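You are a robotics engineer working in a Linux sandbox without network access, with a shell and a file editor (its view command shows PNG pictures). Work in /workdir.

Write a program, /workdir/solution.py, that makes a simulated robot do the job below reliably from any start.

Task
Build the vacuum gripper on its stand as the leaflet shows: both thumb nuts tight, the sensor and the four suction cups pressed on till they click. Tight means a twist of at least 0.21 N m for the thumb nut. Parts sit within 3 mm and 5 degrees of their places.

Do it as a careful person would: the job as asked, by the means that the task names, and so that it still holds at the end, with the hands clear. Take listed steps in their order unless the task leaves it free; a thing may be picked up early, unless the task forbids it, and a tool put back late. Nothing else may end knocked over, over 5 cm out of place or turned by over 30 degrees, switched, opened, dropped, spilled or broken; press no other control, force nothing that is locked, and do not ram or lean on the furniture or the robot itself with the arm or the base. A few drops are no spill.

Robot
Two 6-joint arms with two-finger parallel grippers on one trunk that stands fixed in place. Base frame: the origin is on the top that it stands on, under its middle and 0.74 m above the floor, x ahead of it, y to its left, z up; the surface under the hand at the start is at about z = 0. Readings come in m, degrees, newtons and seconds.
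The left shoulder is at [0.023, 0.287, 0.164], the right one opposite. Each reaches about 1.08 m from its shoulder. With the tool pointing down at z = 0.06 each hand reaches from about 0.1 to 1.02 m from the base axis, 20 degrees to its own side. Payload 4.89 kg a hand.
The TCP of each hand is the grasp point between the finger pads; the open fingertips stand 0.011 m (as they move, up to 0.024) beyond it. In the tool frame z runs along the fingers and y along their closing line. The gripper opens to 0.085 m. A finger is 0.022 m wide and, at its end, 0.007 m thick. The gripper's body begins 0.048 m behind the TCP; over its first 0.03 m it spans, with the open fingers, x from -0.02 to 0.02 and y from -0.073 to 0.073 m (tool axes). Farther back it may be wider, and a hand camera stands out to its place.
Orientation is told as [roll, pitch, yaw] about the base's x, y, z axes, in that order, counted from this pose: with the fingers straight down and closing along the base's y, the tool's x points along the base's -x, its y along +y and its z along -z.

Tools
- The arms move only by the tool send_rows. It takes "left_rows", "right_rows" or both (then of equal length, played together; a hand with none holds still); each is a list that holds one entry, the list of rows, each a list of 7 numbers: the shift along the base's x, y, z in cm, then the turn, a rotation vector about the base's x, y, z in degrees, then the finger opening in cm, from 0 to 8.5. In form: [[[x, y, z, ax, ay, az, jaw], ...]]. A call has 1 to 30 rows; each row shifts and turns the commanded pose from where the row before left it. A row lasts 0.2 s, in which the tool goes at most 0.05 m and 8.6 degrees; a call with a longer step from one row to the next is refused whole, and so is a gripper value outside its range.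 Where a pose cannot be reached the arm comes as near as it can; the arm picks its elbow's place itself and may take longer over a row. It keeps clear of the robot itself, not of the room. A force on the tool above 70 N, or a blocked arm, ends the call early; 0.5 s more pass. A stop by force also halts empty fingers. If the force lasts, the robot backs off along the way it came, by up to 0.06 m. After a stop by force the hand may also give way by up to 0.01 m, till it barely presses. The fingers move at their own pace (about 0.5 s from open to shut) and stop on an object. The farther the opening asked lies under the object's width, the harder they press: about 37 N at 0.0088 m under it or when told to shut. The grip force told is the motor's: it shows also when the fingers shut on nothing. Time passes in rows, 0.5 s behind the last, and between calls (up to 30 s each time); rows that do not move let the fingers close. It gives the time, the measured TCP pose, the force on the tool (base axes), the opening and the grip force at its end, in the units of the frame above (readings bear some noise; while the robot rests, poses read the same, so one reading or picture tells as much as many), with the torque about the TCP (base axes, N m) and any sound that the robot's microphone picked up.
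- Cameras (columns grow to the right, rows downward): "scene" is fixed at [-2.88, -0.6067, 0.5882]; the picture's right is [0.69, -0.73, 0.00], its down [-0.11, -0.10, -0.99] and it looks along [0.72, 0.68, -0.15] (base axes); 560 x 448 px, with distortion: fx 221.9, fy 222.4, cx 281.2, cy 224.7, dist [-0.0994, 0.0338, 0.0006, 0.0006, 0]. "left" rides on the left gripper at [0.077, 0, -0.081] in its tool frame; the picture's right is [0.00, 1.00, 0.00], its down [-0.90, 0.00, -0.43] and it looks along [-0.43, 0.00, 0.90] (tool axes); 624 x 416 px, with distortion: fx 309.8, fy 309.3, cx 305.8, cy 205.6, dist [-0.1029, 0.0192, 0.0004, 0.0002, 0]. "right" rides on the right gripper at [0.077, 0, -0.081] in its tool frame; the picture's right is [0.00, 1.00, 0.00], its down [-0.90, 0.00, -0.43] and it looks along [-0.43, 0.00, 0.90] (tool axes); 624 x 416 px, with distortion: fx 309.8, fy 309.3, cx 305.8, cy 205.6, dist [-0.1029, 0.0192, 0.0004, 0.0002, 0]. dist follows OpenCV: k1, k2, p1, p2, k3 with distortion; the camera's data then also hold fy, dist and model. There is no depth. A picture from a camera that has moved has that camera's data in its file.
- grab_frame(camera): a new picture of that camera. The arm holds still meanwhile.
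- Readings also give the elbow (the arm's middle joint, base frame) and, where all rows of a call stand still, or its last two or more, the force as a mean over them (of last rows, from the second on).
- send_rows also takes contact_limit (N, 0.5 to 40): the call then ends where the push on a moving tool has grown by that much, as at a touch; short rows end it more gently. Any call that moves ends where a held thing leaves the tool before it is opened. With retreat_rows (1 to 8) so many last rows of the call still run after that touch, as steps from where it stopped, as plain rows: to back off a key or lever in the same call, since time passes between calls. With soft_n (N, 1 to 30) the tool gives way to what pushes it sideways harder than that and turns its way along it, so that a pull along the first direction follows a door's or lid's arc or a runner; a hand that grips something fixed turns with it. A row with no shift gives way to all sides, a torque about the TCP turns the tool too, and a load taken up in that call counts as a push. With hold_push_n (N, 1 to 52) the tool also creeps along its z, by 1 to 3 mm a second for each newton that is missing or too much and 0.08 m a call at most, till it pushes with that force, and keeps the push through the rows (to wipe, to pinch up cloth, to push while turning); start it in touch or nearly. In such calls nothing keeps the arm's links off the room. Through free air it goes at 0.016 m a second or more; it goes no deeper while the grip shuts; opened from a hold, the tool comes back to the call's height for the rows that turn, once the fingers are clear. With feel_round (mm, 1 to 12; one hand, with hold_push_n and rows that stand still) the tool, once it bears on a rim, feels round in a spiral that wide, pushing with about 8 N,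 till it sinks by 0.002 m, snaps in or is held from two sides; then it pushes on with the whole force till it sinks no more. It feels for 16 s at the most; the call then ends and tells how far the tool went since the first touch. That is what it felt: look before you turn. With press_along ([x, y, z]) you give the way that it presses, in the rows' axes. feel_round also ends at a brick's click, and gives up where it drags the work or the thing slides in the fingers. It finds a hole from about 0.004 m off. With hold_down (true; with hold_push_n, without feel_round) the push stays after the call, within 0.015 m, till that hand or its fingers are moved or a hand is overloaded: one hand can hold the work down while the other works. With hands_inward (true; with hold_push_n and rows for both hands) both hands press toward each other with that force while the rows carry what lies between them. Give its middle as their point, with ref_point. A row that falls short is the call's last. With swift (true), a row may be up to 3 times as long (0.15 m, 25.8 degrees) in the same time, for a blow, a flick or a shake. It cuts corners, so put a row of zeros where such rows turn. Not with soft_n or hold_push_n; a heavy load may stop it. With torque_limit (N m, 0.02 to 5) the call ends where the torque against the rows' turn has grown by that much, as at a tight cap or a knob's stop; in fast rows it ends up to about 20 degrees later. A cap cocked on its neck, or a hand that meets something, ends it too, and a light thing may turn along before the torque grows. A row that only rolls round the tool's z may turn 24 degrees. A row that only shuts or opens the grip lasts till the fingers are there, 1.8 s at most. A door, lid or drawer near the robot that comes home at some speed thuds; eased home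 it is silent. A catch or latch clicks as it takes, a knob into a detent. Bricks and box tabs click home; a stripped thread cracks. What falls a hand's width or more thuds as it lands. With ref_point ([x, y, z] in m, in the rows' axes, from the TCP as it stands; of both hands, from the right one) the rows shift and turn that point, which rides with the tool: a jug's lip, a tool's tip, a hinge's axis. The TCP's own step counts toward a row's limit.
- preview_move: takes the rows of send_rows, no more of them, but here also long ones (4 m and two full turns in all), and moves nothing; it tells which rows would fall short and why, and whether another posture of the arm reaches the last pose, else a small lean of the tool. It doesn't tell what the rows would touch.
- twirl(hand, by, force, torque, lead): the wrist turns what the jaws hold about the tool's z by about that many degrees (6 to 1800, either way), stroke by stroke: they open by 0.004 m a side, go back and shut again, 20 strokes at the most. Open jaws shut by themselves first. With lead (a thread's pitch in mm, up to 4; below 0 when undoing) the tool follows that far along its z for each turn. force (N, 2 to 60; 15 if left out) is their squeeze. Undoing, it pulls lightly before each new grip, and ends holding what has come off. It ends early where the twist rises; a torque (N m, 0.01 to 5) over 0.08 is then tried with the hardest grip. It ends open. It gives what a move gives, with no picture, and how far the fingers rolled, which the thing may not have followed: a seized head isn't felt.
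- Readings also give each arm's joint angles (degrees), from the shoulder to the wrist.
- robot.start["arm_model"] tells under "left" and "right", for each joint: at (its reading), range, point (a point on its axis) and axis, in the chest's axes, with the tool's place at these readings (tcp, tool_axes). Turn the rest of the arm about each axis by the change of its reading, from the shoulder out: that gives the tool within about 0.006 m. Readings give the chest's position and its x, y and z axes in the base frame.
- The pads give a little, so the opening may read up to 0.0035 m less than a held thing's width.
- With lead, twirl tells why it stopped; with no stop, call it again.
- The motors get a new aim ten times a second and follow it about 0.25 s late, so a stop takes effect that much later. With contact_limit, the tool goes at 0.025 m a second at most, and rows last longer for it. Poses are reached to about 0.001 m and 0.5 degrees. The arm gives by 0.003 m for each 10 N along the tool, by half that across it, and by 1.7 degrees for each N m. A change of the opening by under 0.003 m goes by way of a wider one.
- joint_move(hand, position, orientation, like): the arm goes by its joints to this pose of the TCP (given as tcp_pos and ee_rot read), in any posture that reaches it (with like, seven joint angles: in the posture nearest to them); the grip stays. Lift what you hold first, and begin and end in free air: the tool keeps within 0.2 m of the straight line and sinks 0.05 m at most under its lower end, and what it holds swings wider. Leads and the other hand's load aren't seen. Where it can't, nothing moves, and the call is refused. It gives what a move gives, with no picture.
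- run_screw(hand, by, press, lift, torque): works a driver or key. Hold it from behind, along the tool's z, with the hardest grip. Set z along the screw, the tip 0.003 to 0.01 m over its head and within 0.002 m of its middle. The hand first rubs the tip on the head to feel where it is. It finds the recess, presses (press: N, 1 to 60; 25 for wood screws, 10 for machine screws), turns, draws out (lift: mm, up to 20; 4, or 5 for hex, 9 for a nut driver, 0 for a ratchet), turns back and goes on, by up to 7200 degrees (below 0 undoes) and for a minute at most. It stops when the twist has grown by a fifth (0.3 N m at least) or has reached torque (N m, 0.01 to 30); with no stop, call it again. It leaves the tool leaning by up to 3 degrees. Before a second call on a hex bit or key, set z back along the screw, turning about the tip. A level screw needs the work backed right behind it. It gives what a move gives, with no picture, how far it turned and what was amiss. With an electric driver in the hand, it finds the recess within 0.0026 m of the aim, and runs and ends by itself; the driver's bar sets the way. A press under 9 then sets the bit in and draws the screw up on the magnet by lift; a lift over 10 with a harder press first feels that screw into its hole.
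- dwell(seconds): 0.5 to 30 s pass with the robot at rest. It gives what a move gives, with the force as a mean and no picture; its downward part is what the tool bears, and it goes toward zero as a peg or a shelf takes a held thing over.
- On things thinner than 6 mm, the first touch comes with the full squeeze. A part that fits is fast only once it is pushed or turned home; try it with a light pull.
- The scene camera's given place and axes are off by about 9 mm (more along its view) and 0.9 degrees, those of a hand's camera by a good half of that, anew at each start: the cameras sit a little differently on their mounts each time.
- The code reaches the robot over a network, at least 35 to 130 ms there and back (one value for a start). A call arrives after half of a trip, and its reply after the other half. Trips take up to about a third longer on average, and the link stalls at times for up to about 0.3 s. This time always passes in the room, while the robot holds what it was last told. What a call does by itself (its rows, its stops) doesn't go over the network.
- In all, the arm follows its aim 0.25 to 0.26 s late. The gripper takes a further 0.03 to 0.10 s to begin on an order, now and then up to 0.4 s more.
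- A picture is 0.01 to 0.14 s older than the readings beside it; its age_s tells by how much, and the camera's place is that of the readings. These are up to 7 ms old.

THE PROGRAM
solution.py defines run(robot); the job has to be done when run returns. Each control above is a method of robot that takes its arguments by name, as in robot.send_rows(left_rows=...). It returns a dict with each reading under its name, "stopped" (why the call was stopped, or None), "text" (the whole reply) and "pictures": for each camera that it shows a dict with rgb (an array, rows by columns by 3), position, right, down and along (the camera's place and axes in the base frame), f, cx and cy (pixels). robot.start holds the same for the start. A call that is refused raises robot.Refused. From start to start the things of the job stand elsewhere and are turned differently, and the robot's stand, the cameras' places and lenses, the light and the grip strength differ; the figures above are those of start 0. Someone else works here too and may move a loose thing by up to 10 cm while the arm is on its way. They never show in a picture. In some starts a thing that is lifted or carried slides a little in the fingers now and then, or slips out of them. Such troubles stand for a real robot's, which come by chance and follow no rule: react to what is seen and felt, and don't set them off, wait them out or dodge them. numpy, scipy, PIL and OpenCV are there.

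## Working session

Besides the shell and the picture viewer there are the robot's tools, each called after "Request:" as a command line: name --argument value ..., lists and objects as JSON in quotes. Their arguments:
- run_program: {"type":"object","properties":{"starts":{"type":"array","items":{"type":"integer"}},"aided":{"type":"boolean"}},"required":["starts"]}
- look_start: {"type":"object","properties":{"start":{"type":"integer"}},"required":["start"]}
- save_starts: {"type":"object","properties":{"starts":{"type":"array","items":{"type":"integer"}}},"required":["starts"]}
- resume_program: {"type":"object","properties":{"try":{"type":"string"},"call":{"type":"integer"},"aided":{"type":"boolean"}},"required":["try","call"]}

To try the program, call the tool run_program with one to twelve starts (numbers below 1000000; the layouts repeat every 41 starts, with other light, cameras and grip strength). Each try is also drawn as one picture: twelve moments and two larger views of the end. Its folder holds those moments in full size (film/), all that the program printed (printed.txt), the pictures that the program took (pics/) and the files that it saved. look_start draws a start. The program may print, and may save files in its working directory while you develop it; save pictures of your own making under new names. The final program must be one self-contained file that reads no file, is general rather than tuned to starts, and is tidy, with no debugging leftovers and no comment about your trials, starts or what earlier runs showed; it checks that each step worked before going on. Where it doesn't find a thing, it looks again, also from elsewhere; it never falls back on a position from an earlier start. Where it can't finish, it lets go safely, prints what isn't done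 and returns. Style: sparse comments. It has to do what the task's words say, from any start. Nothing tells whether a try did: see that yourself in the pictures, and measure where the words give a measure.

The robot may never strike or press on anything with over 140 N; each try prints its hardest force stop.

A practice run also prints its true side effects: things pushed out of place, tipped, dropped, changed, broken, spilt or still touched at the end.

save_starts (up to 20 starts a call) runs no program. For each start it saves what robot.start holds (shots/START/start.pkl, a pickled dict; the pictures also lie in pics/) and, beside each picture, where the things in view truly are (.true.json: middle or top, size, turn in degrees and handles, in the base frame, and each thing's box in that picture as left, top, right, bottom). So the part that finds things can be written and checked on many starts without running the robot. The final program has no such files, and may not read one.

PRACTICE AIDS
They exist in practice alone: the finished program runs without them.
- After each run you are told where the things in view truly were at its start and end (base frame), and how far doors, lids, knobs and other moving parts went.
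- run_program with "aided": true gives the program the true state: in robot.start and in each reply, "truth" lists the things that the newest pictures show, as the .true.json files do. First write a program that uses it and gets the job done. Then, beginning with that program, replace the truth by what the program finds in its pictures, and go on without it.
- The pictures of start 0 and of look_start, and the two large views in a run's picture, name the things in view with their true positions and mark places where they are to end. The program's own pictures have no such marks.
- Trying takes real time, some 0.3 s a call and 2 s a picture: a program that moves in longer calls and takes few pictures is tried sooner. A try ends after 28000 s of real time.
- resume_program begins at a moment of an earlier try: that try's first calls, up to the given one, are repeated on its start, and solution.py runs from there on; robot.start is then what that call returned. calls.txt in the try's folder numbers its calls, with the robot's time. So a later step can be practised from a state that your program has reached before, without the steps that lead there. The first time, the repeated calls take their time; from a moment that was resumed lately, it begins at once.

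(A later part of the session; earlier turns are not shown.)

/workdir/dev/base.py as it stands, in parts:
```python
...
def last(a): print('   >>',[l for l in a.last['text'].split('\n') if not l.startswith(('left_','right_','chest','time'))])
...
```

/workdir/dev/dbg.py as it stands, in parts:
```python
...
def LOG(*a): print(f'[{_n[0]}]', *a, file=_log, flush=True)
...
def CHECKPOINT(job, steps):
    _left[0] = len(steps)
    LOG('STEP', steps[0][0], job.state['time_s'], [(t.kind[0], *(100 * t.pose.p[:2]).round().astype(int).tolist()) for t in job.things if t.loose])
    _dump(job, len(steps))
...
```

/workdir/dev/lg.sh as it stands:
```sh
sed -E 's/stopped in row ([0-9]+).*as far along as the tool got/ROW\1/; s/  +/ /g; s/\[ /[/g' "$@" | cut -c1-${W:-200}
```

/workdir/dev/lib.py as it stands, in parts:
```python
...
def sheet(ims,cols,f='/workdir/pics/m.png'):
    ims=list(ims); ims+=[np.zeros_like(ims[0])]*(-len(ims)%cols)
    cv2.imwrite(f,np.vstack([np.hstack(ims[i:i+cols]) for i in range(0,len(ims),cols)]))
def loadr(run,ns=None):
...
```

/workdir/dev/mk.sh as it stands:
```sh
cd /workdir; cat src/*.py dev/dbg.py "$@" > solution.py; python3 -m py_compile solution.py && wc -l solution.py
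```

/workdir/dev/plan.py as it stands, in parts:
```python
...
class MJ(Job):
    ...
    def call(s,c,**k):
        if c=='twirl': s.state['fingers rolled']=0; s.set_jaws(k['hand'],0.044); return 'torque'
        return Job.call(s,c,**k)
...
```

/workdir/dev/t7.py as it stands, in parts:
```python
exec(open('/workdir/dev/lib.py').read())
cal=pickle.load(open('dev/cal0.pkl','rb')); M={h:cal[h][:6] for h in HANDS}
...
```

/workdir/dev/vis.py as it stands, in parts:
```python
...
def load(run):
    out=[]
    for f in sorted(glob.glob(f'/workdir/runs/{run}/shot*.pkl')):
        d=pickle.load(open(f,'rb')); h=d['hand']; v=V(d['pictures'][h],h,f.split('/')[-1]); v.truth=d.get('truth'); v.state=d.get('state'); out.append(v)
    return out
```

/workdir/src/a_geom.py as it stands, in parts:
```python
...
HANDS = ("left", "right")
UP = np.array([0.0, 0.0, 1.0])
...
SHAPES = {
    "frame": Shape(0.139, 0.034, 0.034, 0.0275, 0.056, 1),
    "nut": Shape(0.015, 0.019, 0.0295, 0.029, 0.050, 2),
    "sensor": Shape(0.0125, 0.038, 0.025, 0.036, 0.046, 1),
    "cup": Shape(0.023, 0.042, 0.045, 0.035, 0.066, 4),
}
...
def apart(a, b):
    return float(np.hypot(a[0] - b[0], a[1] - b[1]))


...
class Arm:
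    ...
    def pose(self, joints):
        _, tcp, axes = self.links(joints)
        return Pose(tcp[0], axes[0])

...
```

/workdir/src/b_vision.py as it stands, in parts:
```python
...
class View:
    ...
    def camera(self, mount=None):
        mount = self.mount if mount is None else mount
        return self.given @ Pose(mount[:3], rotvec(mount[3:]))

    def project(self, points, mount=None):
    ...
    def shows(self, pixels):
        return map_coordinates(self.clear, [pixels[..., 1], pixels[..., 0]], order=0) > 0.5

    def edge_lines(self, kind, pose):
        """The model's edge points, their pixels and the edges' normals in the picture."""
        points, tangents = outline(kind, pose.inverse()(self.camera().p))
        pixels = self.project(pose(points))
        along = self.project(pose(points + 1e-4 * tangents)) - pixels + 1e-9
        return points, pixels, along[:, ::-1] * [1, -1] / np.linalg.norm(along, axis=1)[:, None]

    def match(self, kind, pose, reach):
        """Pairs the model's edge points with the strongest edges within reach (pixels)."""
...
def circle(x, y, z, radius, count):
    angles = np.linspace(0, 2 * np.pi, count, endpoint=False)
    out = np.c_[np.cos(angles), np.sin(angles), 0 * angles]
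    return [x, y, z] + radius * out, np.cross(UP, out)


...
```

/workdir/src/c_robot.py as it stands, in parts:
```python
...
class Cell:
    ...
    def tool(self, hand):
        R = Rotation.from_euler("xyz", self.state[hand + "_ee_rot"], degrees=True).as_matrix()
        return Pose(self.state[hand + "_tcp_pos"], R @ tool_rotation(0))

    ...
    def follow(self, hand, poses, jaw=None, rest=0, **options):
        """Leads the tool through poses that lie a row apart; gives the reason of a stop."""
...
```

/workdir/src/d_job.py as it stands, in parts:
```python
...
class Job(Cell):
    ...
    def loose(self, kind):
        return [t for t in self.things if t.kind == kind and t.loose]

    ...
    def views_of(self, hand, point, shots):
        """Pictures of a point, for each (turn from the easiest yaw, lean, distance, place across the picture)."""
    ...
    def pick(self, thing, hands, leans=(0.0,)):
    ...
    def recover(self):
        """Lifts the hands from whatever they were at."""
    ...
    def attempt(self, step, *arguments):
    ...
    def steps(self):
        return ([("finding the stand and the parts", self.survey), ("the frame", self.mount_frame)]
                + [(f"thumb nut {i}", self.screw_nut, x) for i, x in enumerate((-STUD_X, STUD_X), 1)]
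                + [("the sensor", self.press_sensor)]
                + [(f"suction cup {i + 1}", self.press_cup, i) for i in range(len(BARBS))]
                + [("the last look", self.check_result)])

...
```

```bash
cd /workdir && for s in 1 2; do echo "== $s"; W=130 sh dev/lg.sh runs/021_start$s/log.txt | sed -n '/STEP the sensor/,$p' | head -22; done; echo == 3;  W=130 sh dev/lg.sh runs/021_start3/log.txt | sed -n '/STEP the sensor/,$p' | grep -v measure; grep -h -B2 "nut does not" runs/021_start[13]/log.txt | cut -c1-150
python3 - <<'E'
exec(open('dev/lib.py').read())
ims=[]
for run,ns in(('021_start0',[179,183,186,208,212]),):
  for v in loadr(run,ns):
    im=v.rgb[...,::-1].astype(np.uint8).copy()
    X,px,_=v.edge_lines(v.load[0],v.tool@v.load[1])
    im=cv2.resize(im[200:380,200:400],None,fx=3,fy=3,interpolation=cv2.INTER_CUBIC)
    for q,s in zip(px,v.shows(px)): cv2.circle(im,tuple(np.round((q-[200,200])*3+1).astype(int).tolist()),1,(255,0,255) if s else (0,255,255),-1)
    ims.append(im)
sheet(ims,3)
E
```

```text
== 1
[160] STEP the sensor 587.5 [('c', 18, -4), ('c', 5, -22), ('c', 42, -16), ('c', 29, -47), ('s', 30, -21)]
[166] frame [-0.0001 -0.0002 0. 0. 0. -0.0052] 0.829718137254902
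[168] measure sensor [0.2963 -0.2123 0. ] [0.2958 -0.214 0. ] 0.96
[170] measure sensor [0.2958 -0.214 0. ] [0.2961 -0.214 0. ] 0.92
[173] picked sensor right 0.0243 [-0.0006 0. 0.0362]
[178] grip sensor 4.49 [-26.1 0.4 17.4 -0. -17.8 0. ] 0.21 0.42
[185] TROUBLE the sensor had to be gripped anew
[193] TROUBLE the sensor is no longer where it was
[200] measure sensor [0.3649 -0.0262 0. ] [0.3693 -0.0219 0. ] 0.42
[200] TROUBLE the sensor does not look as it should
[210] measure sensor [0.3621 -0.042 0. ] [0.3702 -0.0343 0. ] 0.38
[210] TROUBLE the sensor does not look as it should
[215] TROUBLE the sensor cannot be reached
[219] TROUBLE the sensor cannot be reached
== 2
[145] STEP the sensor 554.6 [('c', 28, -8), ('c', 44, 11), ('c', 48, -10), ('s', 45, -4), ('c', 17, -29)]
[151] frame [0.0006 0.0015 0. 0. 0. 0.003 ] 0.82421875
[153] measure sensor [0.4549 -0.0427 0. ] [0.4559 -0.0435 0. ] 0.96
[155] measure sensor [0.4559 -0.0435 0. ] [0.4561 -0.0429 0. ] 0.85
[158] picked sensor right 0.0248 [0.0011 0. 0.0357]
[163] grip sensor 8.79 [41.7 1.7 -33.9 -0. 22.6 0. ] 0.69 0.21
[166] ! thud None
[166] TROUBLE the sensor slipped out of the fingers
[167] ! None stopped in row 2 (right hand): the held thing left the tool; the commanded pose is now the measured one
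[184] measure sensor [0.3179 0.2425 0. ] [0.3202 0.2482 0. ] 0.36
[184] TROUBLE the sensor does not look as it should
[191] measure sensor [0.3178 0.2432 0. ] [0.3217 0.238 0. ] 0.39
[191] TROUBLE the sensor does not look as it should
[200] measure sensor [0.317 0.2422 0. ] [0.3177 0.239 0. ] 0.32
[200] TROUBLE the sensor does not look as it should
[219] measure sensor [0.3189 0.2417 0. ] [0.3214 0.25 0. ] 0.31
[219] TROUBLE the sensor does not look as it should
[228] measure sensor [0.3185 0.2426 0. ] [0.32 0.2484 0. ] 0.32
[228] TROUBLE the sensor does not look as it should
== 3
[140] STEP the sensor 545.9 [('c', 9, -5), ('c', 17, -28), ('s', 35, -15), ('c', 26, -52), ('c', 35, -41)]
[146] frame [0.0003 -0.0002 0. 0. 0. -0.0006] 0.818359375
[153] picked sensor right 0.0248 [0.0007 0. 0.0382]
[158] grip sensor 0.45 [1.5 -0.2 -0.9 0. 1.1 -0. ] 0.51 0.46
[160] over [0.4 0.6 9.4 0. 0.1 -0.1] [-1.0, -0.2, 0.5] ROW9 ['']
[161] ! snap stopped in row 3 (right hand): it sank and bears again, or is held from two sides; the commanded pose is now the meas
[161] over [-0. 0.1 0.1 -0.2 0.2 0. ] [-0.2, 1.0, 0.4] stopped in row 3 (right hand): it sank and bears again, or is held from two
[163] STEP suction cup 1 581.0 [('c', 9, -5), ('c', 17, -28), ('c', 26, -52), ('c', 35, -41)]
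[170] picked cup right 0.0439 [0.0005 0. 0.0372]
[175] grip cup 0.07 [-0.1 -0. 0.1 0. -0. 0. ] 0.98 0.96
[182] ! snap ROW17
[182] over [-0.5 -0. 0. 0.2 -0.1 -0.2] [-0.1, 0.6, -0.9] ROW17 ['snap']
[183] ! None stopped in row 3 (right hand): it sank and bears again, or is held from two sides; the commanded pose is now the meas
[183] over [-0.4 0.2 -0.3 0.6 0. 0.2] [-1.3, -1.3, 0.0] stopped in row 3 (right hand): it sank and bears again, or is held from tw
[185] STEP suction cup 2 623.4 [('c', 9, -5), ('c', 17, -28), ('c', 27, -52)]
[196] picked cup left 0.045 [-0.0009 0. 0.0321]
[201] grip cup 2.37 [10.3 0.2 -5.9 0. 6.5 -0. ] 0.75 0.81
[208] TROUBLE the cup had to be gripped anew
[222] picked cup right 0.0455 [0.0007 0. 0.0343]
[227] grip cup 0.05 [0.2 -0. -0.1 0. 0.1 0. ] 0.9 0.9
[234] ! snap ROW18
[234] over [-0.6 -0.4 0.3 -0.2 -0.1 -0.2] [-3.2, 1.1, -0.4] ROW18 ['snap']
[235] ! None stopped in row 3 (right hand): it sank and bears again, or is held from two sides; the commanded pose is now the meas
[235] over [-0.7 -0.4 0.2 0.1 -0.4 -0.3] [-0.8, 0.5, 0.3] stopped in row 3 (right hand): it sank and bears again, or is held from 
[237] STEP suction cup 3 735.2 [('c', 9, -5), ('c', 27, -52)]
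[246] picked cup left 0.0439 [-0.0054 0. 0.035 ]
[264] picked cup right 0.0451 [-0.0005 0. 0.0355]
[269] grip cup 0.22 [1.2 -0.1 -0.9 0. 0.6 0. ] 0.79 0.9
[273] over [0.1 0.2 8.5 0.1 -0.1 -0.1] [0.3, -0.4, 0.4] ROW10 ['']
[274] ! snap stopped in row 3 (right hand): it sank and bears again, or is held from two sides; the commanded pose is now the meas
[274] over [0.1 -0.4 0.2 0. -0.3 0.1] [-0.9, 0.2, 1.6] stopped in row 3 (right hand): it sank and bears again, or is held from two
[276] STEP suction cup 4 818.4 [('c', 27, -52)]
[283] picked cup right 0.0446 [-0.0088 0. 0.0342]
[298] picked cup right 0.0451 [-0.0006 0. 0.0358]
[304] grip cup 0.31 [1.5 -0.1 -1. -0. 0.7 0. ] 0.9 0.86
[309] over [0.1 0.8 9.6 -0.2 0.1 -0.1] [1.7, -1.0, 0.6] ROW9 ['']
[310] ! snap stopped in row 3 (right hand): it sank and bears again, or is held from two sides; the commanded pose is now the meas
[310] over [0.5 -0.1 -0.5 0.5 -0.5 0.1] [0.0, -1.1, 0.4] stopped in row 3 (right hand): it sank and bears again, or is held from t
[312] STEP the last look 879.8 []
[315] final frame [0. 0. 0.] 0.76
[315] final nut [-0.2 0.2 0. ] 1.0
[315] final nut [-0.3 0. 0. ] 1.0
[315] final sensor [-0.3 0.2 0. ] 0.83
[315] final cup [-0.1 -0. 0. ] 0.93
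[315] final cup [-0.3 -0.1 0. ] 0.88
[315] final cup [0.6 -0.2 0. ] 0.9
[315] final cup [0.6 0.2 0. ] 0.92
[91] STEP thumb nut 1 164.7 [('c', 18, -4), ('c', 5, -22), ('n', 20, -21), ('n', 20, -36), ('n', 20, 69), ('c', 42, -16), ('c', 29, -46), ('s', 30, -2
[94] measure nut [0.2035 0.6928 0.    ] [0.1963 0.7062 0.    ] 0.07
[94] TROUBLE the nut does not look as it should
--
[114] STEP thumb nut 2 345.9 [('c', 9, -5), ('c', 17, -28), ('s', 35, -15), ('c', 26, -52), ('c', 35, -41), ('n', 17, -70), ('n', 23, -18)]
[116] measure nut [ 0.1671 -0.6953  0.    ] [ 0.1519 -0.7039  0.    ] 0.06
[116] TROUBLE the nut does not look as it should
```

View /workdir/pics/m.png

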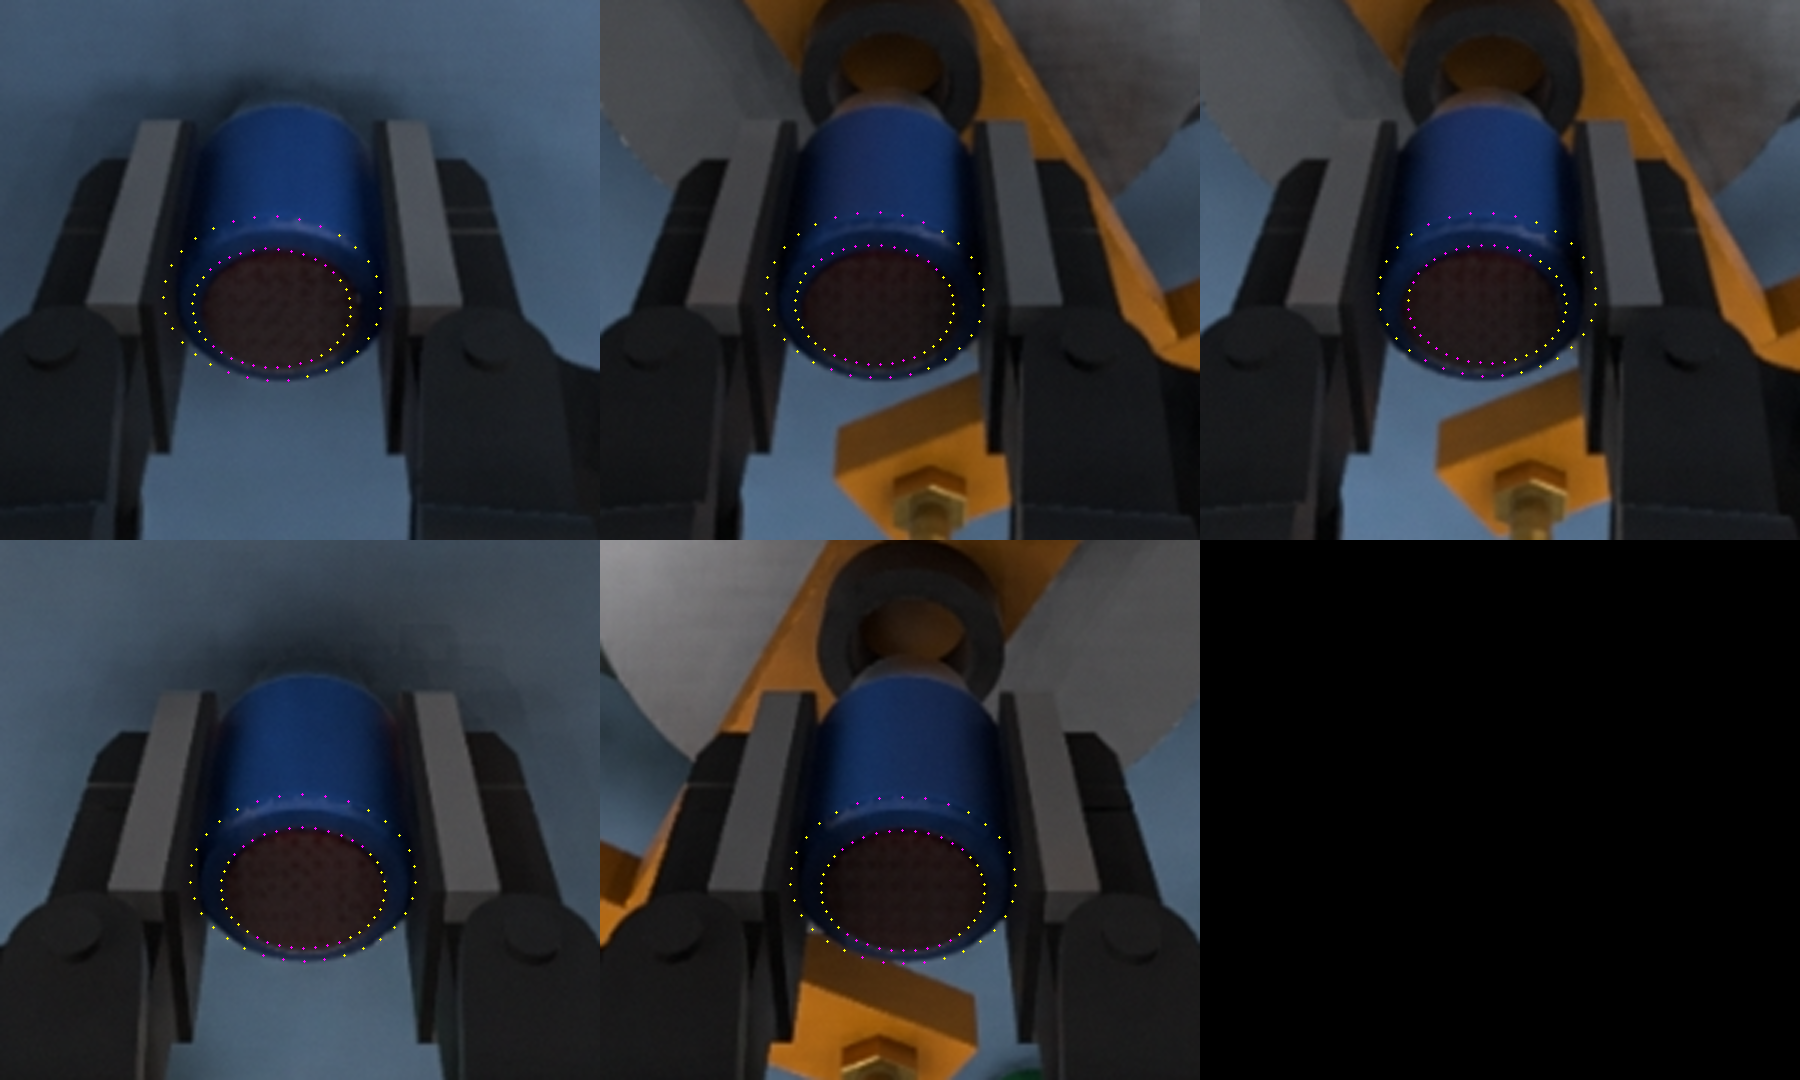

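```bash
cd /workdir && sed -n '158,170p' runs/021_start2/calls.txt; python3 - <<'E'
exec(open('dev/lib.py').read())
ims=[]
for run,ns in(('021_start2',[159,163]),('021_start3',[197,201])):
  for v in loadr(run,ns):
    im=v.rgb[...,::-1].astype(np.uint8).copy()
    im=cv2.resize(im[192:400,150:462],None,fx=2,fy=2,interpolation=cv2.INTER_CUBIC); ims.append(im)
    print(v.n,v.tool.p,[ (t['centre'],t['tilt']) for t in v.truth if v.load[0] in t['name'] and t['centre'][2]>0.05],v.state[v.hand+'_finger_force'])
for v in loadr('021_start2',[184,191]): ims.append(v.rgb[...,::-1].astype(np.uint8).copy())
sheet(ims,2)
E
```

```text
158 573.2 s send_rows
159 573.3 s grab_frame
160 575.3 s send_rows
161 578.0 s send_rows
162 579.4 s send_rows
163 579.4 s grab_frame
164 580.5 s send_rows
165 584.2 s send_rows
166 586.4 s send_rows
167 587.2 s send_rows
168 588.2 s send_rows
169 589.1 s send_rows
170 590.1 s send_rows
159 [ 0.4572 -0.0436  0.0357] [] 41.2
163 [0.2963 0.1039 0.1256] [([0.295, 0.102, 0.109], 1)] 40.6
197 [ 0.1674 -0.279   0.0321] [([0.298, 0.105, 0.089], 0)] 27.1
201 [ 0.2977 -0.1029  0.1276] [([0.299, -0.103, 0.117], 2), ([0.298, 0.105, 0.089], 0)] 26.9
```

View /workdir/pics/m.png

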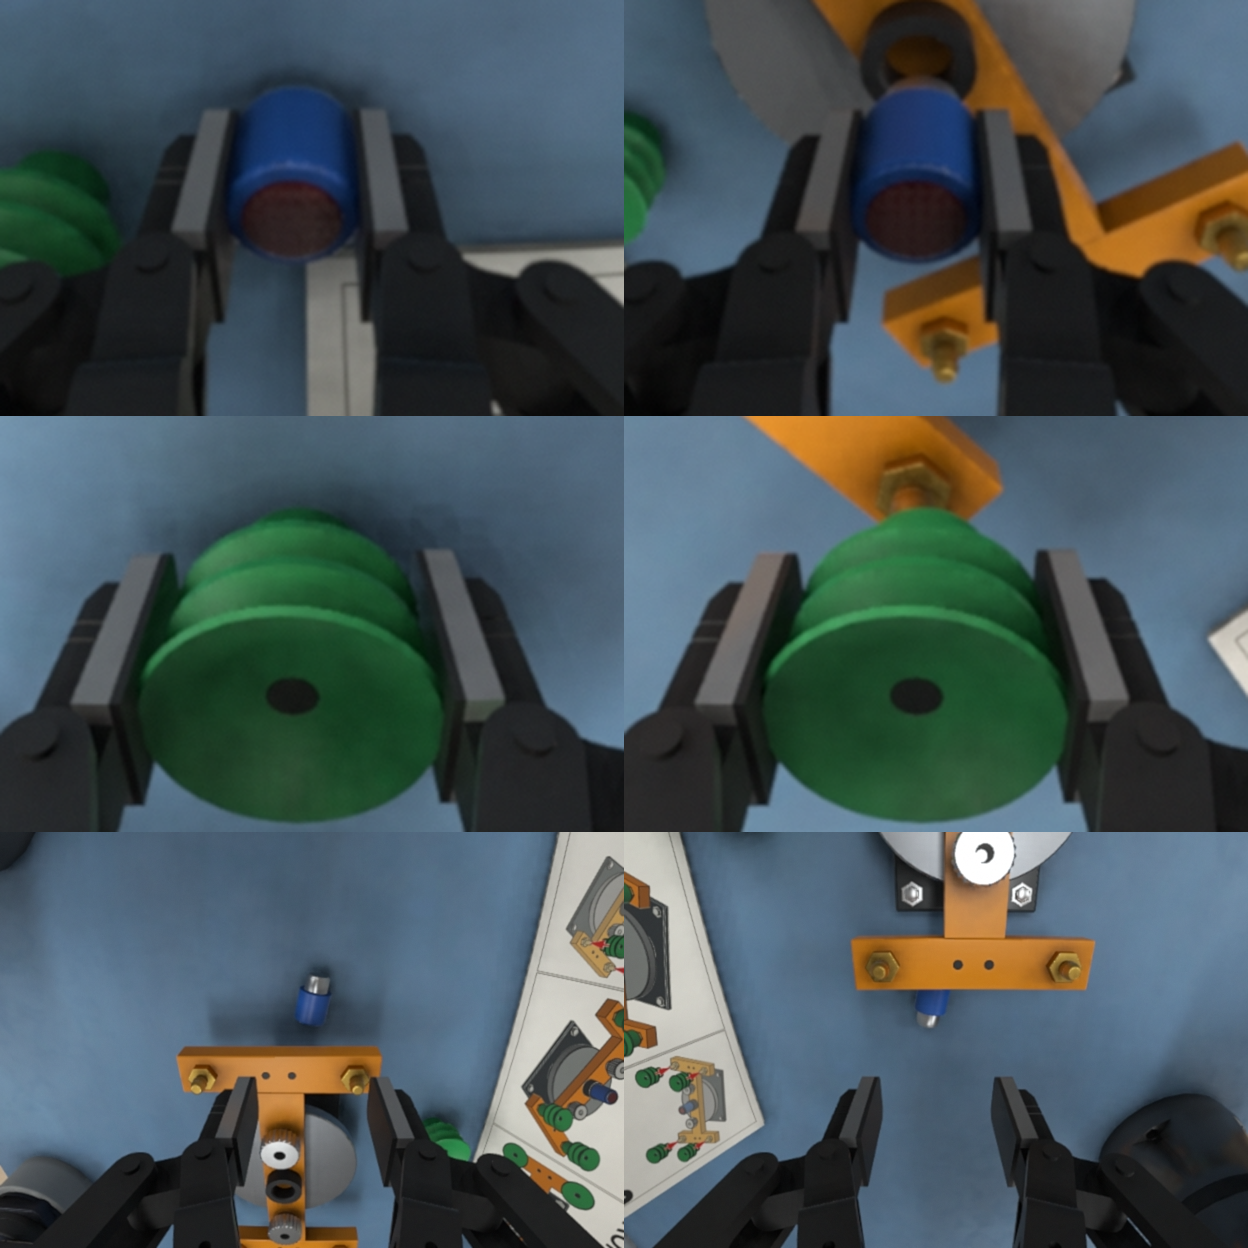

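```bash
cd /workdir && cat > dev/x_drop.py <<'E'

def run(robot):
    j=Job(robot); j.attempt(j.survey); r=np.random.default_rng(int(1e4*j.tool('left').p[0]+1e4*j.stand.pose.p[1]+5000))
    j.things=[t for t in j.things if not t.loose or abs(t.pose.p[1])<0.65]
    side=set()
    for t in sorted([t for t in j.things if t.loose],key=lambda t:(t.kind=='frame',-t.pose.p[0])):
        try:
            if t not in j.things:
                t=min(j.loose(t.kind),key=lambda o:apart(o.pose.p,t.pose.p))
            if t.kind not in side and t.kind!='frame':
                h='right' if t.pose.p[1]<0.05 else 'left'
                if j.views_of(h,t.pose.p+0.015*UP,[(0,70,0.17,0)]): side.add(t.kind); LOG('side',t.kind,t.pose.p)
            h=j.pick(t,HANDS)
            a=j.tool(h); d=j.stand.pose.p-a.p; d[2]=0; d*=min(0.1,np.linalg.norm(d))/np.linalg.norm(d)*r.uniform(0.2,1)
            if t.kind=='frame': d*=0.3
            j.loads[h]=None
            rows=[[*map(float,100*d/4),0,0,0,0 if i<1 else 100*SHAPES[t.kind].opening] for i in range(4)]
            j.jaws[h]=SHAPES[t.kind].opening
            j.call('send_rows',**{h+'_rows':[rows]}); j.follow(h,[],rest=8)
            at=(a.p+d*0.6)*[1,1,0]; LOG('dropped',t.kind,at)
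            j.views_of(h,at+0.015*UP,[(0,15,0.28,0),(60,25,0.2,0),(-60,25,0.2,0)])
        except Trouble as e:
            LOG('T',e); j.recover()
    CHECKPOINT(j,j.steps()[1:])
E
sh dev/mk.sh dev/x_drop.py
```

```text
1375 solution.py
```

Request:
run_program --starts '[5,6,7,9]' --aided true

```text
start 5: the program ran to its end; ended at 356 s after 206 calls; force stops 0; side effects: none; picture: runs/022_start5/film.png
truly, at the start (base frame, m): gripper frame middle [0.275, 0.302, 0.017], turned -12.0 degrees; thumb nut middle [0.36, -0.115, 0.01], turned 109.0 degrees; carton sensor middle [0.363, -0.423, 0.019], turned 78.0 degrees; suction cup middle [0.242, -0.194, 0.021], turned 134.0 degrees; suction cup middle [0.251, -0.331, 0.021], turned -94.0 degrees; suction cup middle [0.411, 0.116, 0.021], turned -163.0 degrees; leaflet middle [0.644, 0.001, 0.133], turned -86.0 degrees; sensor rest middle [0.4, -0.21, 0.007], turned -90.0 degrees; parts bin middle [0.675, -0.41, 0.038], turned -92.0 degrees
truly, at the end (base frame, m): gripper frame middle [0.275, 0.302, 0.017], turned -12.0 degrees; thumb nut middle [0.177, -0.091, 0.015], turned -63.0 degrees; thumb nut middle [0.344, -0.086, 0.01], turned 92.0 degrees; carton sensor middle [0.332, -0.43, 0.013], turned 124.0 degrees; suction cup middle [0.246, -0.181, 0.021], turned 140.0 degrees; suction cup middle [0.196, -0.376, 0.021], turned -12.0 degrees; suction cup middle [0.178, 0.059, 0.021], turned 31.0 degrees; suction cup middle [0.422, 0.136, 0.021], turned -160.0 degrees; sensor rest middle [0.4, -0.21, 0.007], turned -90.0 degrees; leaflet middle [0.644, 0.001, 0.133], turned -86.0 degrees

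start 6: the program ran to its end; ended at 391 s after 226 calls; force stops 0; side effects: none; picture: runs/022_start6/film.png
truly, at the start (base frame, m): gripper frame middle [0.241, 0.237, 0.017], turned -15.0 degrees; suction cup middle [0.478, -0.144, 0.021], turned -58.0 degrees; suction cup middle [0.4, -0.137, 0.021], turned -4.0 degrees; leaflet middle [0.662, 0.131, 0.133], turned -90.0 degrees; parts bin middle [0.675, -0.46, 0.038], turned -92.0 degrees; parts bin middle [0.675, -0.6, 0.038], turned -87.0 degrees; sensor rest middle [0.4, -0.26, 0.007], turned -90.0 degrees
truly, at the end (base frame, m): gripper frame middle [0.246, 0.232, 0.017], turned -16.0 degrees; thumb nut middle [0.294, -0.158, 0.01], turned 60.0 degrees; thumb nut middle [0.271, -0.12, 0.01], turned 146.0 degrees; carton sensor middle [0.345, -0.228, 0.013], turned -112.0 degrees; suction cup middle [0.169, 0.009, 0.021], turned 177.0 degrees; suction cup middle [0.382, -0.113, 0.021], turned 9.0 degrees; leaflet middle [0.662, 0.131, 0.133], turned -90.0 degrees

start 7: the program ran to its end; ended at 330 s after 210 calls; force stops 0; side effects: none; picture: runs/022_start7/film.png
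truly, at the start (base frame, m): gripper frame middle [0.272, 0.155, 0.017], turned 120.0 degrees; suction cup middle [0.36, -0.595, 0.021], turned 95.0 degrees; suction cup middle [0.477, -0.253, 0.021], turned -73.0 degrees; leaflet middle [0.538, 0.02, 0.133], turned -86.0 degrees; parts bin middle [0.675, -0.56, 0.038], turned -92.0 degrees; parts bin middle [0.675, -0.7, 0.038], turned -87.0 degrees; sensor rest middle [0.4, -0.36, 0.007], turned -90.0 degrees
truly, at the end (base frame, m): gripper frame middle [0.272, 0.152, 0.017], turned 120.0 degrees; leaflet middle [0.538, 0.02, 0.133], turned -86.0 degrees

start 9: the program ran to its end; ended at 385 s after 215 calls; force stops 0; side effects: vg rest was pushed out of place; picture: runs/022_start9/film.png
truly, at the start (base frame, m): gripper frame middle [0.394, 0.414, 0.017], turned -18.0 degrees; thumb nut middle [0.344, -0.261, 0.01], turned 173.0 degrees; thumb nut middle [0.209, -0.298, 0.01], turned -99.0 degrees; carton sensor middle [0.465, -0.047, 0.019], turned 163.0 degrees; suction cup middle [0.454, 0.203, 0.021], turned 155.0 degrees; suction cup middle [0.207, -0.16, 0.021], turned -121.0 degrees; suction cup middle [0.481, 0.1, 0.021], turned -138.0 degrees; suction cup middle [0.345, -0.018, 0.021], turned 116.0 degrees; sensor rest middle [0.4, -0.11, 0.007], turned -90.0 degrees; leaflet middle [0.656, 0.153, 0.133], turned -88.0 degrees
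truly, at the end (base frame, m): gripper frame middle [0.392, 0.41, 0.017], turned -18.0 degrees; suction cup middle [0.433, 0.199, 0.021], turned 146.0 degrees; leaflet middle [0.656, 0.153, 0.133], turned -88.0 degrees
```

```bash
cd /workdir; python3 - <<'E'
import pickle,glob,re,numpy as np
for s in (5,6,7,9):
    run=f'runs/022_start{s}'; print('==',s)
    fs={int(f[-7:-4]):f for f in glob.glob(run+'/v*.pkl')}
    for l in open(run+'/log.txt'):
        m=re.match(r'\[(\d+)\] dropped (\w+) \[(.*)\]',l)
        if m:
            n=int(m.group(1)); at=np.array(m.group(3).split(),float); ks=[k for k in sorted(fs) if k>n][:3]
            T=[t for k in ks[::-1] for t in pickle.load(open(fs[k],'rb'))['truth'] if m.group(2) in t['name'] and 'rest' not in t['name']]
            t=min(T,key=lambda t:np.linalg.norm(t['centre']-at)) if T else None
            print(ks,m.group(2),at[:2].round(3),t and (t['centre'],t['tilt'],t['yaw']))
        elif ' T ' in l or '!' in l and 'thud' not in l or 'side' in l: print(l[:130].strip())
E
```

```text
== 5
[65]   ! None stopped in row 6 (left hand): the held thing left the tool; the commanded pose is now the measured one
[65] T the cup slipped out of the fingers
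[74] side sensor [ 0.364  -0.4232  0.    ]
[88, 91, 94] sensor [ 0.361 -0.393] ([0.332, -0.43, 0.013], 90, 124.0)
[108, 111, 114] nut [ 0.341 -0.067] ([0.344, -0.086, 0.01], 0, 92.0)
[131, 134, 139] cup [ 0.253 -0.316] ([0.196, -0.376, 0.021], 180, -12.0)
[151, 154, 157] cup [ 0.248 -0.173] ([0.246, -0.181, 0.021], 0, 140.0)
[168] T the nut slipped out of the fingers
[169]   ! None stopped in row 1 (left hand): the held thing left the tool; the commanded pose is now the measured one
[177] side cup [0.1493 0.0603 0.    ]
[194, 198, 201] cup [0.198 0.058] ([0.178, 0.059, 0.021], 0, 31.0)
[201] T the frame cannot be reached
== 6
[68, 71, 74] cup [ 0.454 -0.125] ([0.463, -0.132, 0.021], 0, -64.0)
[88, 91, 94] cup [ 0.37 -0.1 ] ([0.382, -0.113, 0.021], 0, 9.0)
[108, 111, 114] cup [ 0.37  -0.315] ([0.372, -0.326, 0.021], 0, 160.0)
[117] side sensor [ 0.2919 -0.3931  0.    ]
[133, 136, 141] sensor [ 0.292 -0.351] ([0.345, -0.228, 0.013], 90, -112.0)
[153, 156, 159] nut [ 0.289 -0.103] ([0.294, -0.158, 0.01], 180, 60.0)
[175, 178, 182] nut [ 0.203 -0.089] ([0.271, -0.12, 0.01], 180, 146.0)
[196, 199, 202] cup [0.182 0.01 ] ([0.169, 0.009, 0.021], 0, 177.0)
[220, 223, 226] frame [0.244 0.231] ([0.246, 0.232, 0.017], 0, -16.0)
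== 7
[72, 75, 77] cup [ 0.46  -0.239] ([0.465, -0.246, 0.021], 0, -71.0)
[89, 92, 95] sensor [ 0.326 -0.102] ([0.351, -0.104, 0.065], 0, 81.0)
[98] side cup [ 0.3589 -0.5971  0.    ]
[112, 115, 118] cup [ 0.356 -0.574] ([0.357, -0.581, 0.021], 0, 99.0)
[132, 135, 138] cup [ 0.31  -0.344] ([0.278, -0.424, 0.021], 180, -151.0)
[145] T the nut is no longer where it was
[164, 167, 170] nut [ 0.227 -0.171] ([0.215, -0.173, 0.015], 90, -175.0)
[184, 187, 190] cup [ 0.156 -0.062] ([0.153, -0.063, 0.021], 0, 56.0)
[204, 207, 210] frame [0.271 0.15 ] ([0.272, 0.152, 0.017], 0, 120.0)
== 9
[70, 73, 76] cup [0.453 0.108] ([0.467, 0.105, 0.021], 0, -140.0)
[91, 94, 97] sensor [ 0.43  -0.006] ([0.254, -0.097, 0.013], 90, 117.0)
[112, 115, 118] cup [0.419 0.192] ([0.433, 0.199, 0.021], 0, 146.0)
[133, 136, 139] cup [0.33  0.025] ([0.355, 0.013, 0.021], 63, 109.0)
[153, 156, 159] nut [ 0.34  -0.229] ([0.353, -0.108, 0.015], 90, 160.0)
[162] side nut [ 0.2082 -0.2996  0.    ]
[179, 182, 185] nut [ 0.216 -0.265] ([0.213, -0.279, 0.01], 0, -115.0)
[189] T the right hand did not arrive (out of reach)
[209, 212, 215] frame [0.39  0.406] ([0.392, 0.41, 0.017], 0, -18.0)
```

```bash
cd /workdir; python3 - <<'E'
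import pickle,glob,re,numpy as np
for s,names in((9,['rest']),(7,['nut','rest']),(5,['cup','nut'])):
    print('==',s); last={}
    for f in sorted(glob.glob(f'runs/022_start{s}/v*.pkl')):
        d=pickle.load(open(f,'rb'))
        for t in d['truth']:
            if any(n in t['name'] for n in names):
                k=(t['name'],tuple(np.round(t['centre'],2)),t['tilt']//10)
                if k not in last: last[k]=1; print(f[-7:-4],t['name'],t['centre'],t['tilt'],t['yaw'])
E
W=140 sh dev/lg.sh runs/022_start5/log.txt | sed -n '3,12p'; W=140 sh dev/lg.sh runs/022_start5/log.txt | grep -A4 '^\[16[0-9]\]' | head -8;  sed -n '58,68p;163,171p' runs/022_start5/calls.txt | tr '\n' ';'; echo; W=250 sh dev/lg.sh runs/022_start9/log.txt | grep -e '^\[18[0-9]\]'
```

```text
== 9
012 sensor rest [0.4, -0.11, 0.007] 0 -90.0
== 7
007 thumb nut [0.244, -0.283, 0.01] 0 -167.0
007 thumb nut [0.193, -0.209, 0.01] 0 103.0
016 sensor rest [0.4, -0.36, 0.007] 0 -90.0
145 thumb nut [0.294, -0.24, 0.01] 0 -175.0
164 thumb nut [0.215, -0.173, 0.015] 90 -175.0
== 5
005 thumb nut [0.198, -0.097, 0.01] 0 -105.0
005 thumb nut [0.36, -0.115, 0.01] 0 109.0
005 suction cup [0.242, -0.194, 0.021] 0 134.0
005 suction cup [0.251, -0.331, 0.021] 0 -94.0
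005 suction cup [0.15, 0.061, 0.021] 0 38.0
005 suction cup [0.411, 0.116, 0.021] 0 -163.0
074 suction cup [0.422, 0.136, 0.021] 63 -160.0
108 thumb nut [0.344, -0.086, 0.01] 0 92.0
131 suction cup [0.196, -0.376, 0.021] 180 -12.0
151 suction cup [0.246, -0.181, 0.021] 0 140.0
177 thumb nut [0.179, -0.095, 0.015] 90 -63.0
194 thumb nut [0.177, -0.091, 0.015] 90 -63.0
194 suction cup [0.178, 0.059, 0.021] 0 31.0
[58] measure cup [0.4107 0.1165 0. ] [0.4112 0.1163 0. ] 0.89
[60] measure cup [0.4112 0.1163 0. ] [0.4112 0.116 0. ] 0.88
[63] picked cup left 0.044 [0.001 0. 0.0359]
[65] ! None stopped in row 6 (left hand): the held thing left the tool; the commanded pose is now the measured one
[65] T the cup slipped out of the fingers
[74] side sensor [0.364 -0.4232 0. ]
[76] measure sensor [0.364 -0.4232 0. ] [0.3631 -0.423 0. ] 0.93
[78] measure sensor [0.3631 -0.423 0. ] [0.3633 -0.4232 0. ] 0.93
[81] picked sensor right 0.025 [-0.0003 0. 0.037 ]
[84] ! thud None
[161] measure nut [0.1985 -0.0945 0. ] [0.1983 -0.097 0. ] 0.94
[163] measure nut [0.1983 -0.097 0. ] [0.1983 -0.0973 0. ] 0.86
[166] picked nut left 0.0287 [0.0014 0. 0.0288]
[168] T the nut slipped out of the fingers
[169] ! None stopped in row 1 (left hand): the held thing left the tool; the commanded pose is now the measured one
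[177] side cup [0.1493 0.0603 0. ]
[182] measure cup [0.1493 0.0603 0. ] [0.1502 0.0616 0. ] 0.7
[184] measure cup [0.1502 0.0616 0. ] [0.1502 0.0617 0. ] 0.81
58 107.0 s grab_frame;59 108.8 s send_rows;60 108.9 s grab_frame;61 110.0 s send_rows;62 112.4 s send_rows;63 113.9 s send_rows;64 114.0 s grab_frame;65 116.6 s send_rows;66 117.6 s send_rows;67 118.6 s send_rows;68 120.0 s send_rows;163 284.2 s grab_frame;164 285.3 s send_rows;165 287.9 s send_rows;166 288.9 s send_rows;167 289.0 s grab_frame;168 291.1 s send_rows;169 291.9 s send_rows;170 292.9 s send_rows;171 294.5 s send_rows;
[189] miss [-2.4 -2.8 -3.9 -2.6 4. 0.5] [0.267 -0.1033 0.0218] [38.9, 38.6, 0.0, 96.7, 70.0, 94.0, -0.9] [-55.2, -12.0, 0.0, 97.1, 85.1, 90.0, 0.0] [3.5, -1.1, 26.0] ["right joints allow a turn about the tool's z of: [170.0, -170.0]"]
[189] T the right hand did not arrive (out of reach)
```

```bash
cd /workdir && python3 - <<'E'
exec(open('dev/lib.py').read())
ims=[]
for run,n,k in(('022_start5',74,'sensor'),('022_start5',177,'cup'),('022_start9',162,'nut'),('022_start6',117,'sensor'),('022_start7',98,'cup'),('022_start5',198,'nut')):
  for v in loadr(run,[n]):
    T=[t for t in v.truth if k in t['name'] and 'rest' not in t['name']]
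    t=min(T,key=lambda t:np.linalg.norm(t['centre']-v.camera().p)); c=v.project(np.array(t['centre']))
    sc=4; half=65
    M=np.array([[sc,0,-sc*(c[0]-half)],[0,sc,-sc*(c[1]-half)]]); ims.append(cv2.warpAffine(v.rgb[...,::-1].astype(np.uint8),M,(2*half*sc,)*2,flags=cv2.INTER_CUBIC))
    print(run,n,t['centre'],v.camera().p)
sheet(ims,3)
E
```

```text
022_start5 74 [0.363, -0.423, 0.019] [ 0.4252 -0.5456  0.1219]
022_start5 177 [0.246, -0.181, 0.021] [ 0.1766 -0.0765  0.1276]
022_start9 162 [0.209, -0.298, 0.01] [ 0.3316 -0.2463  0.1206]
022_start6 117 [0.291, -0.39, 0.019] [ 0.3607 -0.498   0.1174]
022_start7 98 [0.36, -0.595, 0.021] [ 0.4458 -0.6917  0.1205]
022_start5 198 [0.177, -0.091, 0.015] [0.1834 0.0821 0.2165]
```

View /workdir/pics/m.png

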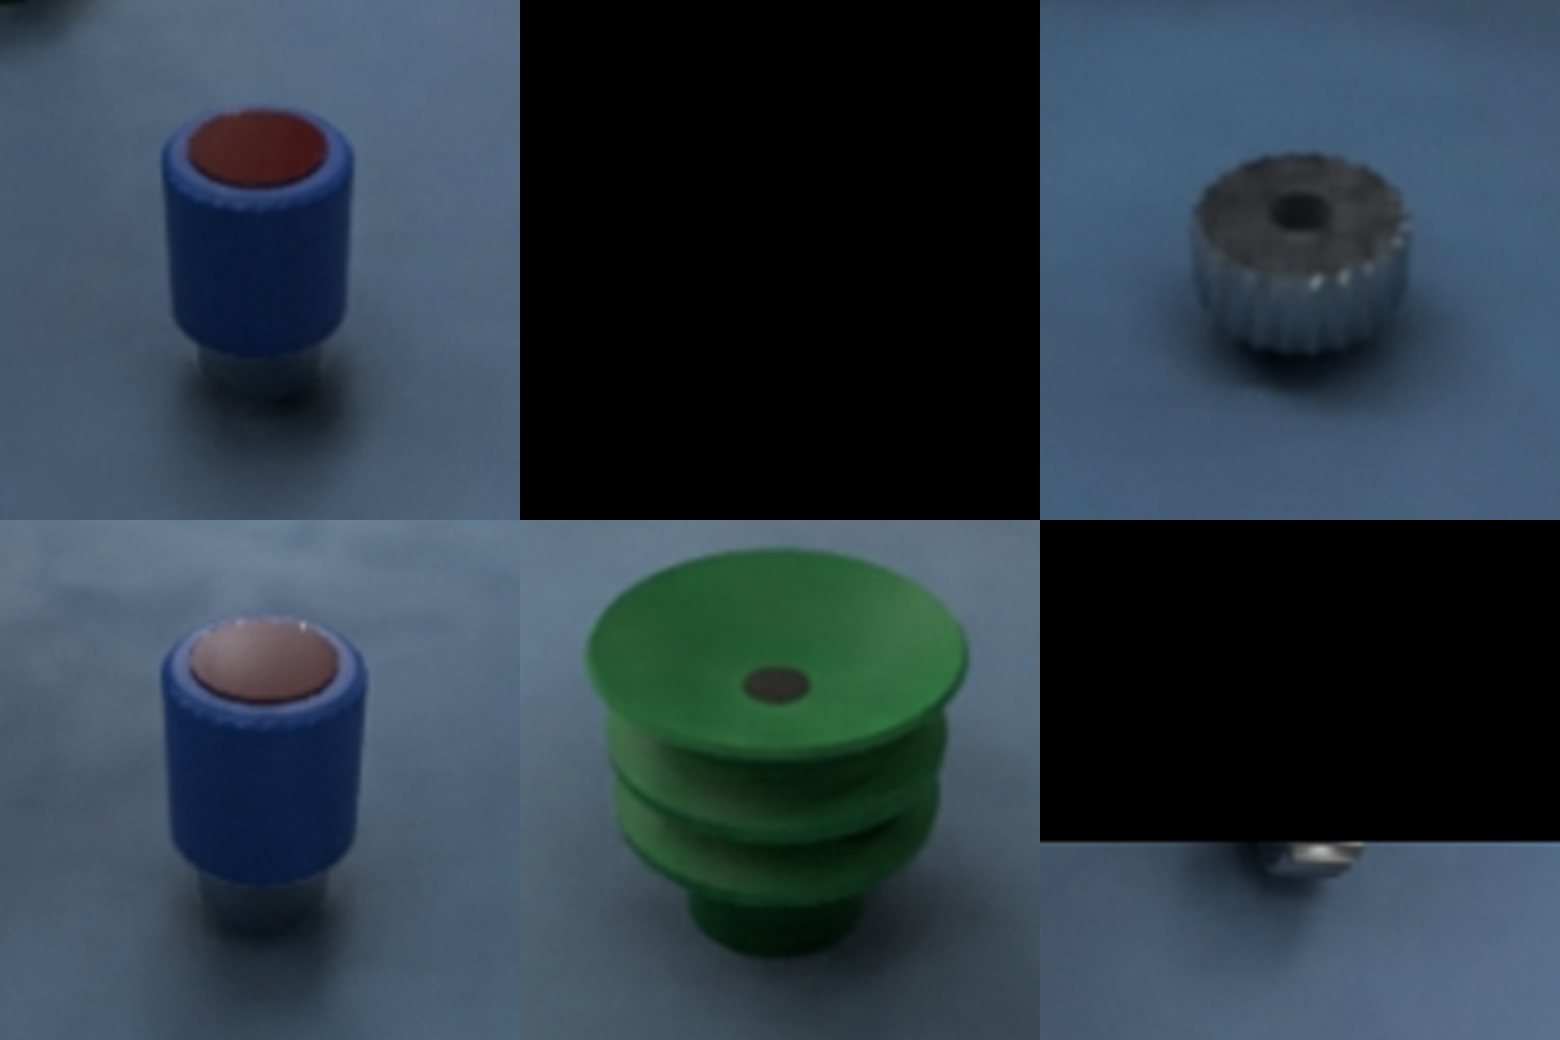

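```bash
cd /workdir && python3 - <<'E'
exec(open('dev/lib.py').read())
for s in (5,6,7,9):
    d,_=pickle.load(open(sorted(glob.glob(f'runs/022_start{s}/cp*.pkl'))[-1],'rb'))
    print(s,[np.round(b[:2],3).tolist() for b in d['furniture'] if abs(b[5]-0.029)<1e-6])
for v in loadr('022_start9',range(150,220)):
    print(v.n,[(t['name'][:9],t['centre'],t['tilt']) for t in v.truth if 'sensor' in t['name']])
ims=[]
for run,ns,k,at in(('022_start5',[88,91,94],'sensor',[0.332,-0.43,0.013]),('022_start5',[131,134,139],'cup',[0.196,-0.376,0.021]),('022_start6',[153,156,159],'nut',[0.294,-0.158,0.01]),('022_start6',[175,178,182],'nut',[0.271,-0.12,0.01]),('022_start7',[164,167,170],'nut',[0.215,-0.173,0.015]),('022_start9',[133,136,139],'cup',[0.355,0.013,0.021]),('022_start7',[89,92,95],'sensor',[0.351,-0.104,0.065]),('022_start9',[153,156,159],'nut',[0.353,-0.108,0.015])):
  for v in loadr(run,ns):
    c=v.project(np.array(at)); sc=2.6; half=50
    M=np.array([[sc,0,-sc*(c[0]-half)],[0,sc,-sc*(c[1]-half)]]); ims.append(cv2.warpAffine(v.rgb[...,::-1].astype(np.uint8),M,(int(2*half*sc),)*2,flags=cv2.INTER_CUBIC))
sheet(ims,6)
E
```

```text
5 [[0.4, -0.212]]
6 [[0.399, -0.262]]
7 [[0.4, -0.361]]
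9 [[0.399, -0.112]]
153 [('carton se', [0.254, -0.097, 0.013], 90), ('sensor re', [0.4, -0.11, 0.007], 0)]
156 [('carton se', [0.254, -0.097, 0.013], 90), ('sensor re', [0.4, -0.11, 0.007], 0)]
159 [('sensor re', [0.4, -0.11, 0.007], 0)]
162 []
167 []
169 []
173 []
179 [('carton se', [0.254, -0.097, 0.013], 90), ('sensor re', [0.4, -0.11, 0.007], 0)]
182 [('carton se', [0.254, -0.097, 0.013], 90)]
185 [('sensor re', [0.4, -0.11, 0.007], 0)]
197 []
199 []
203 []
209 []
212 []
215 []
```

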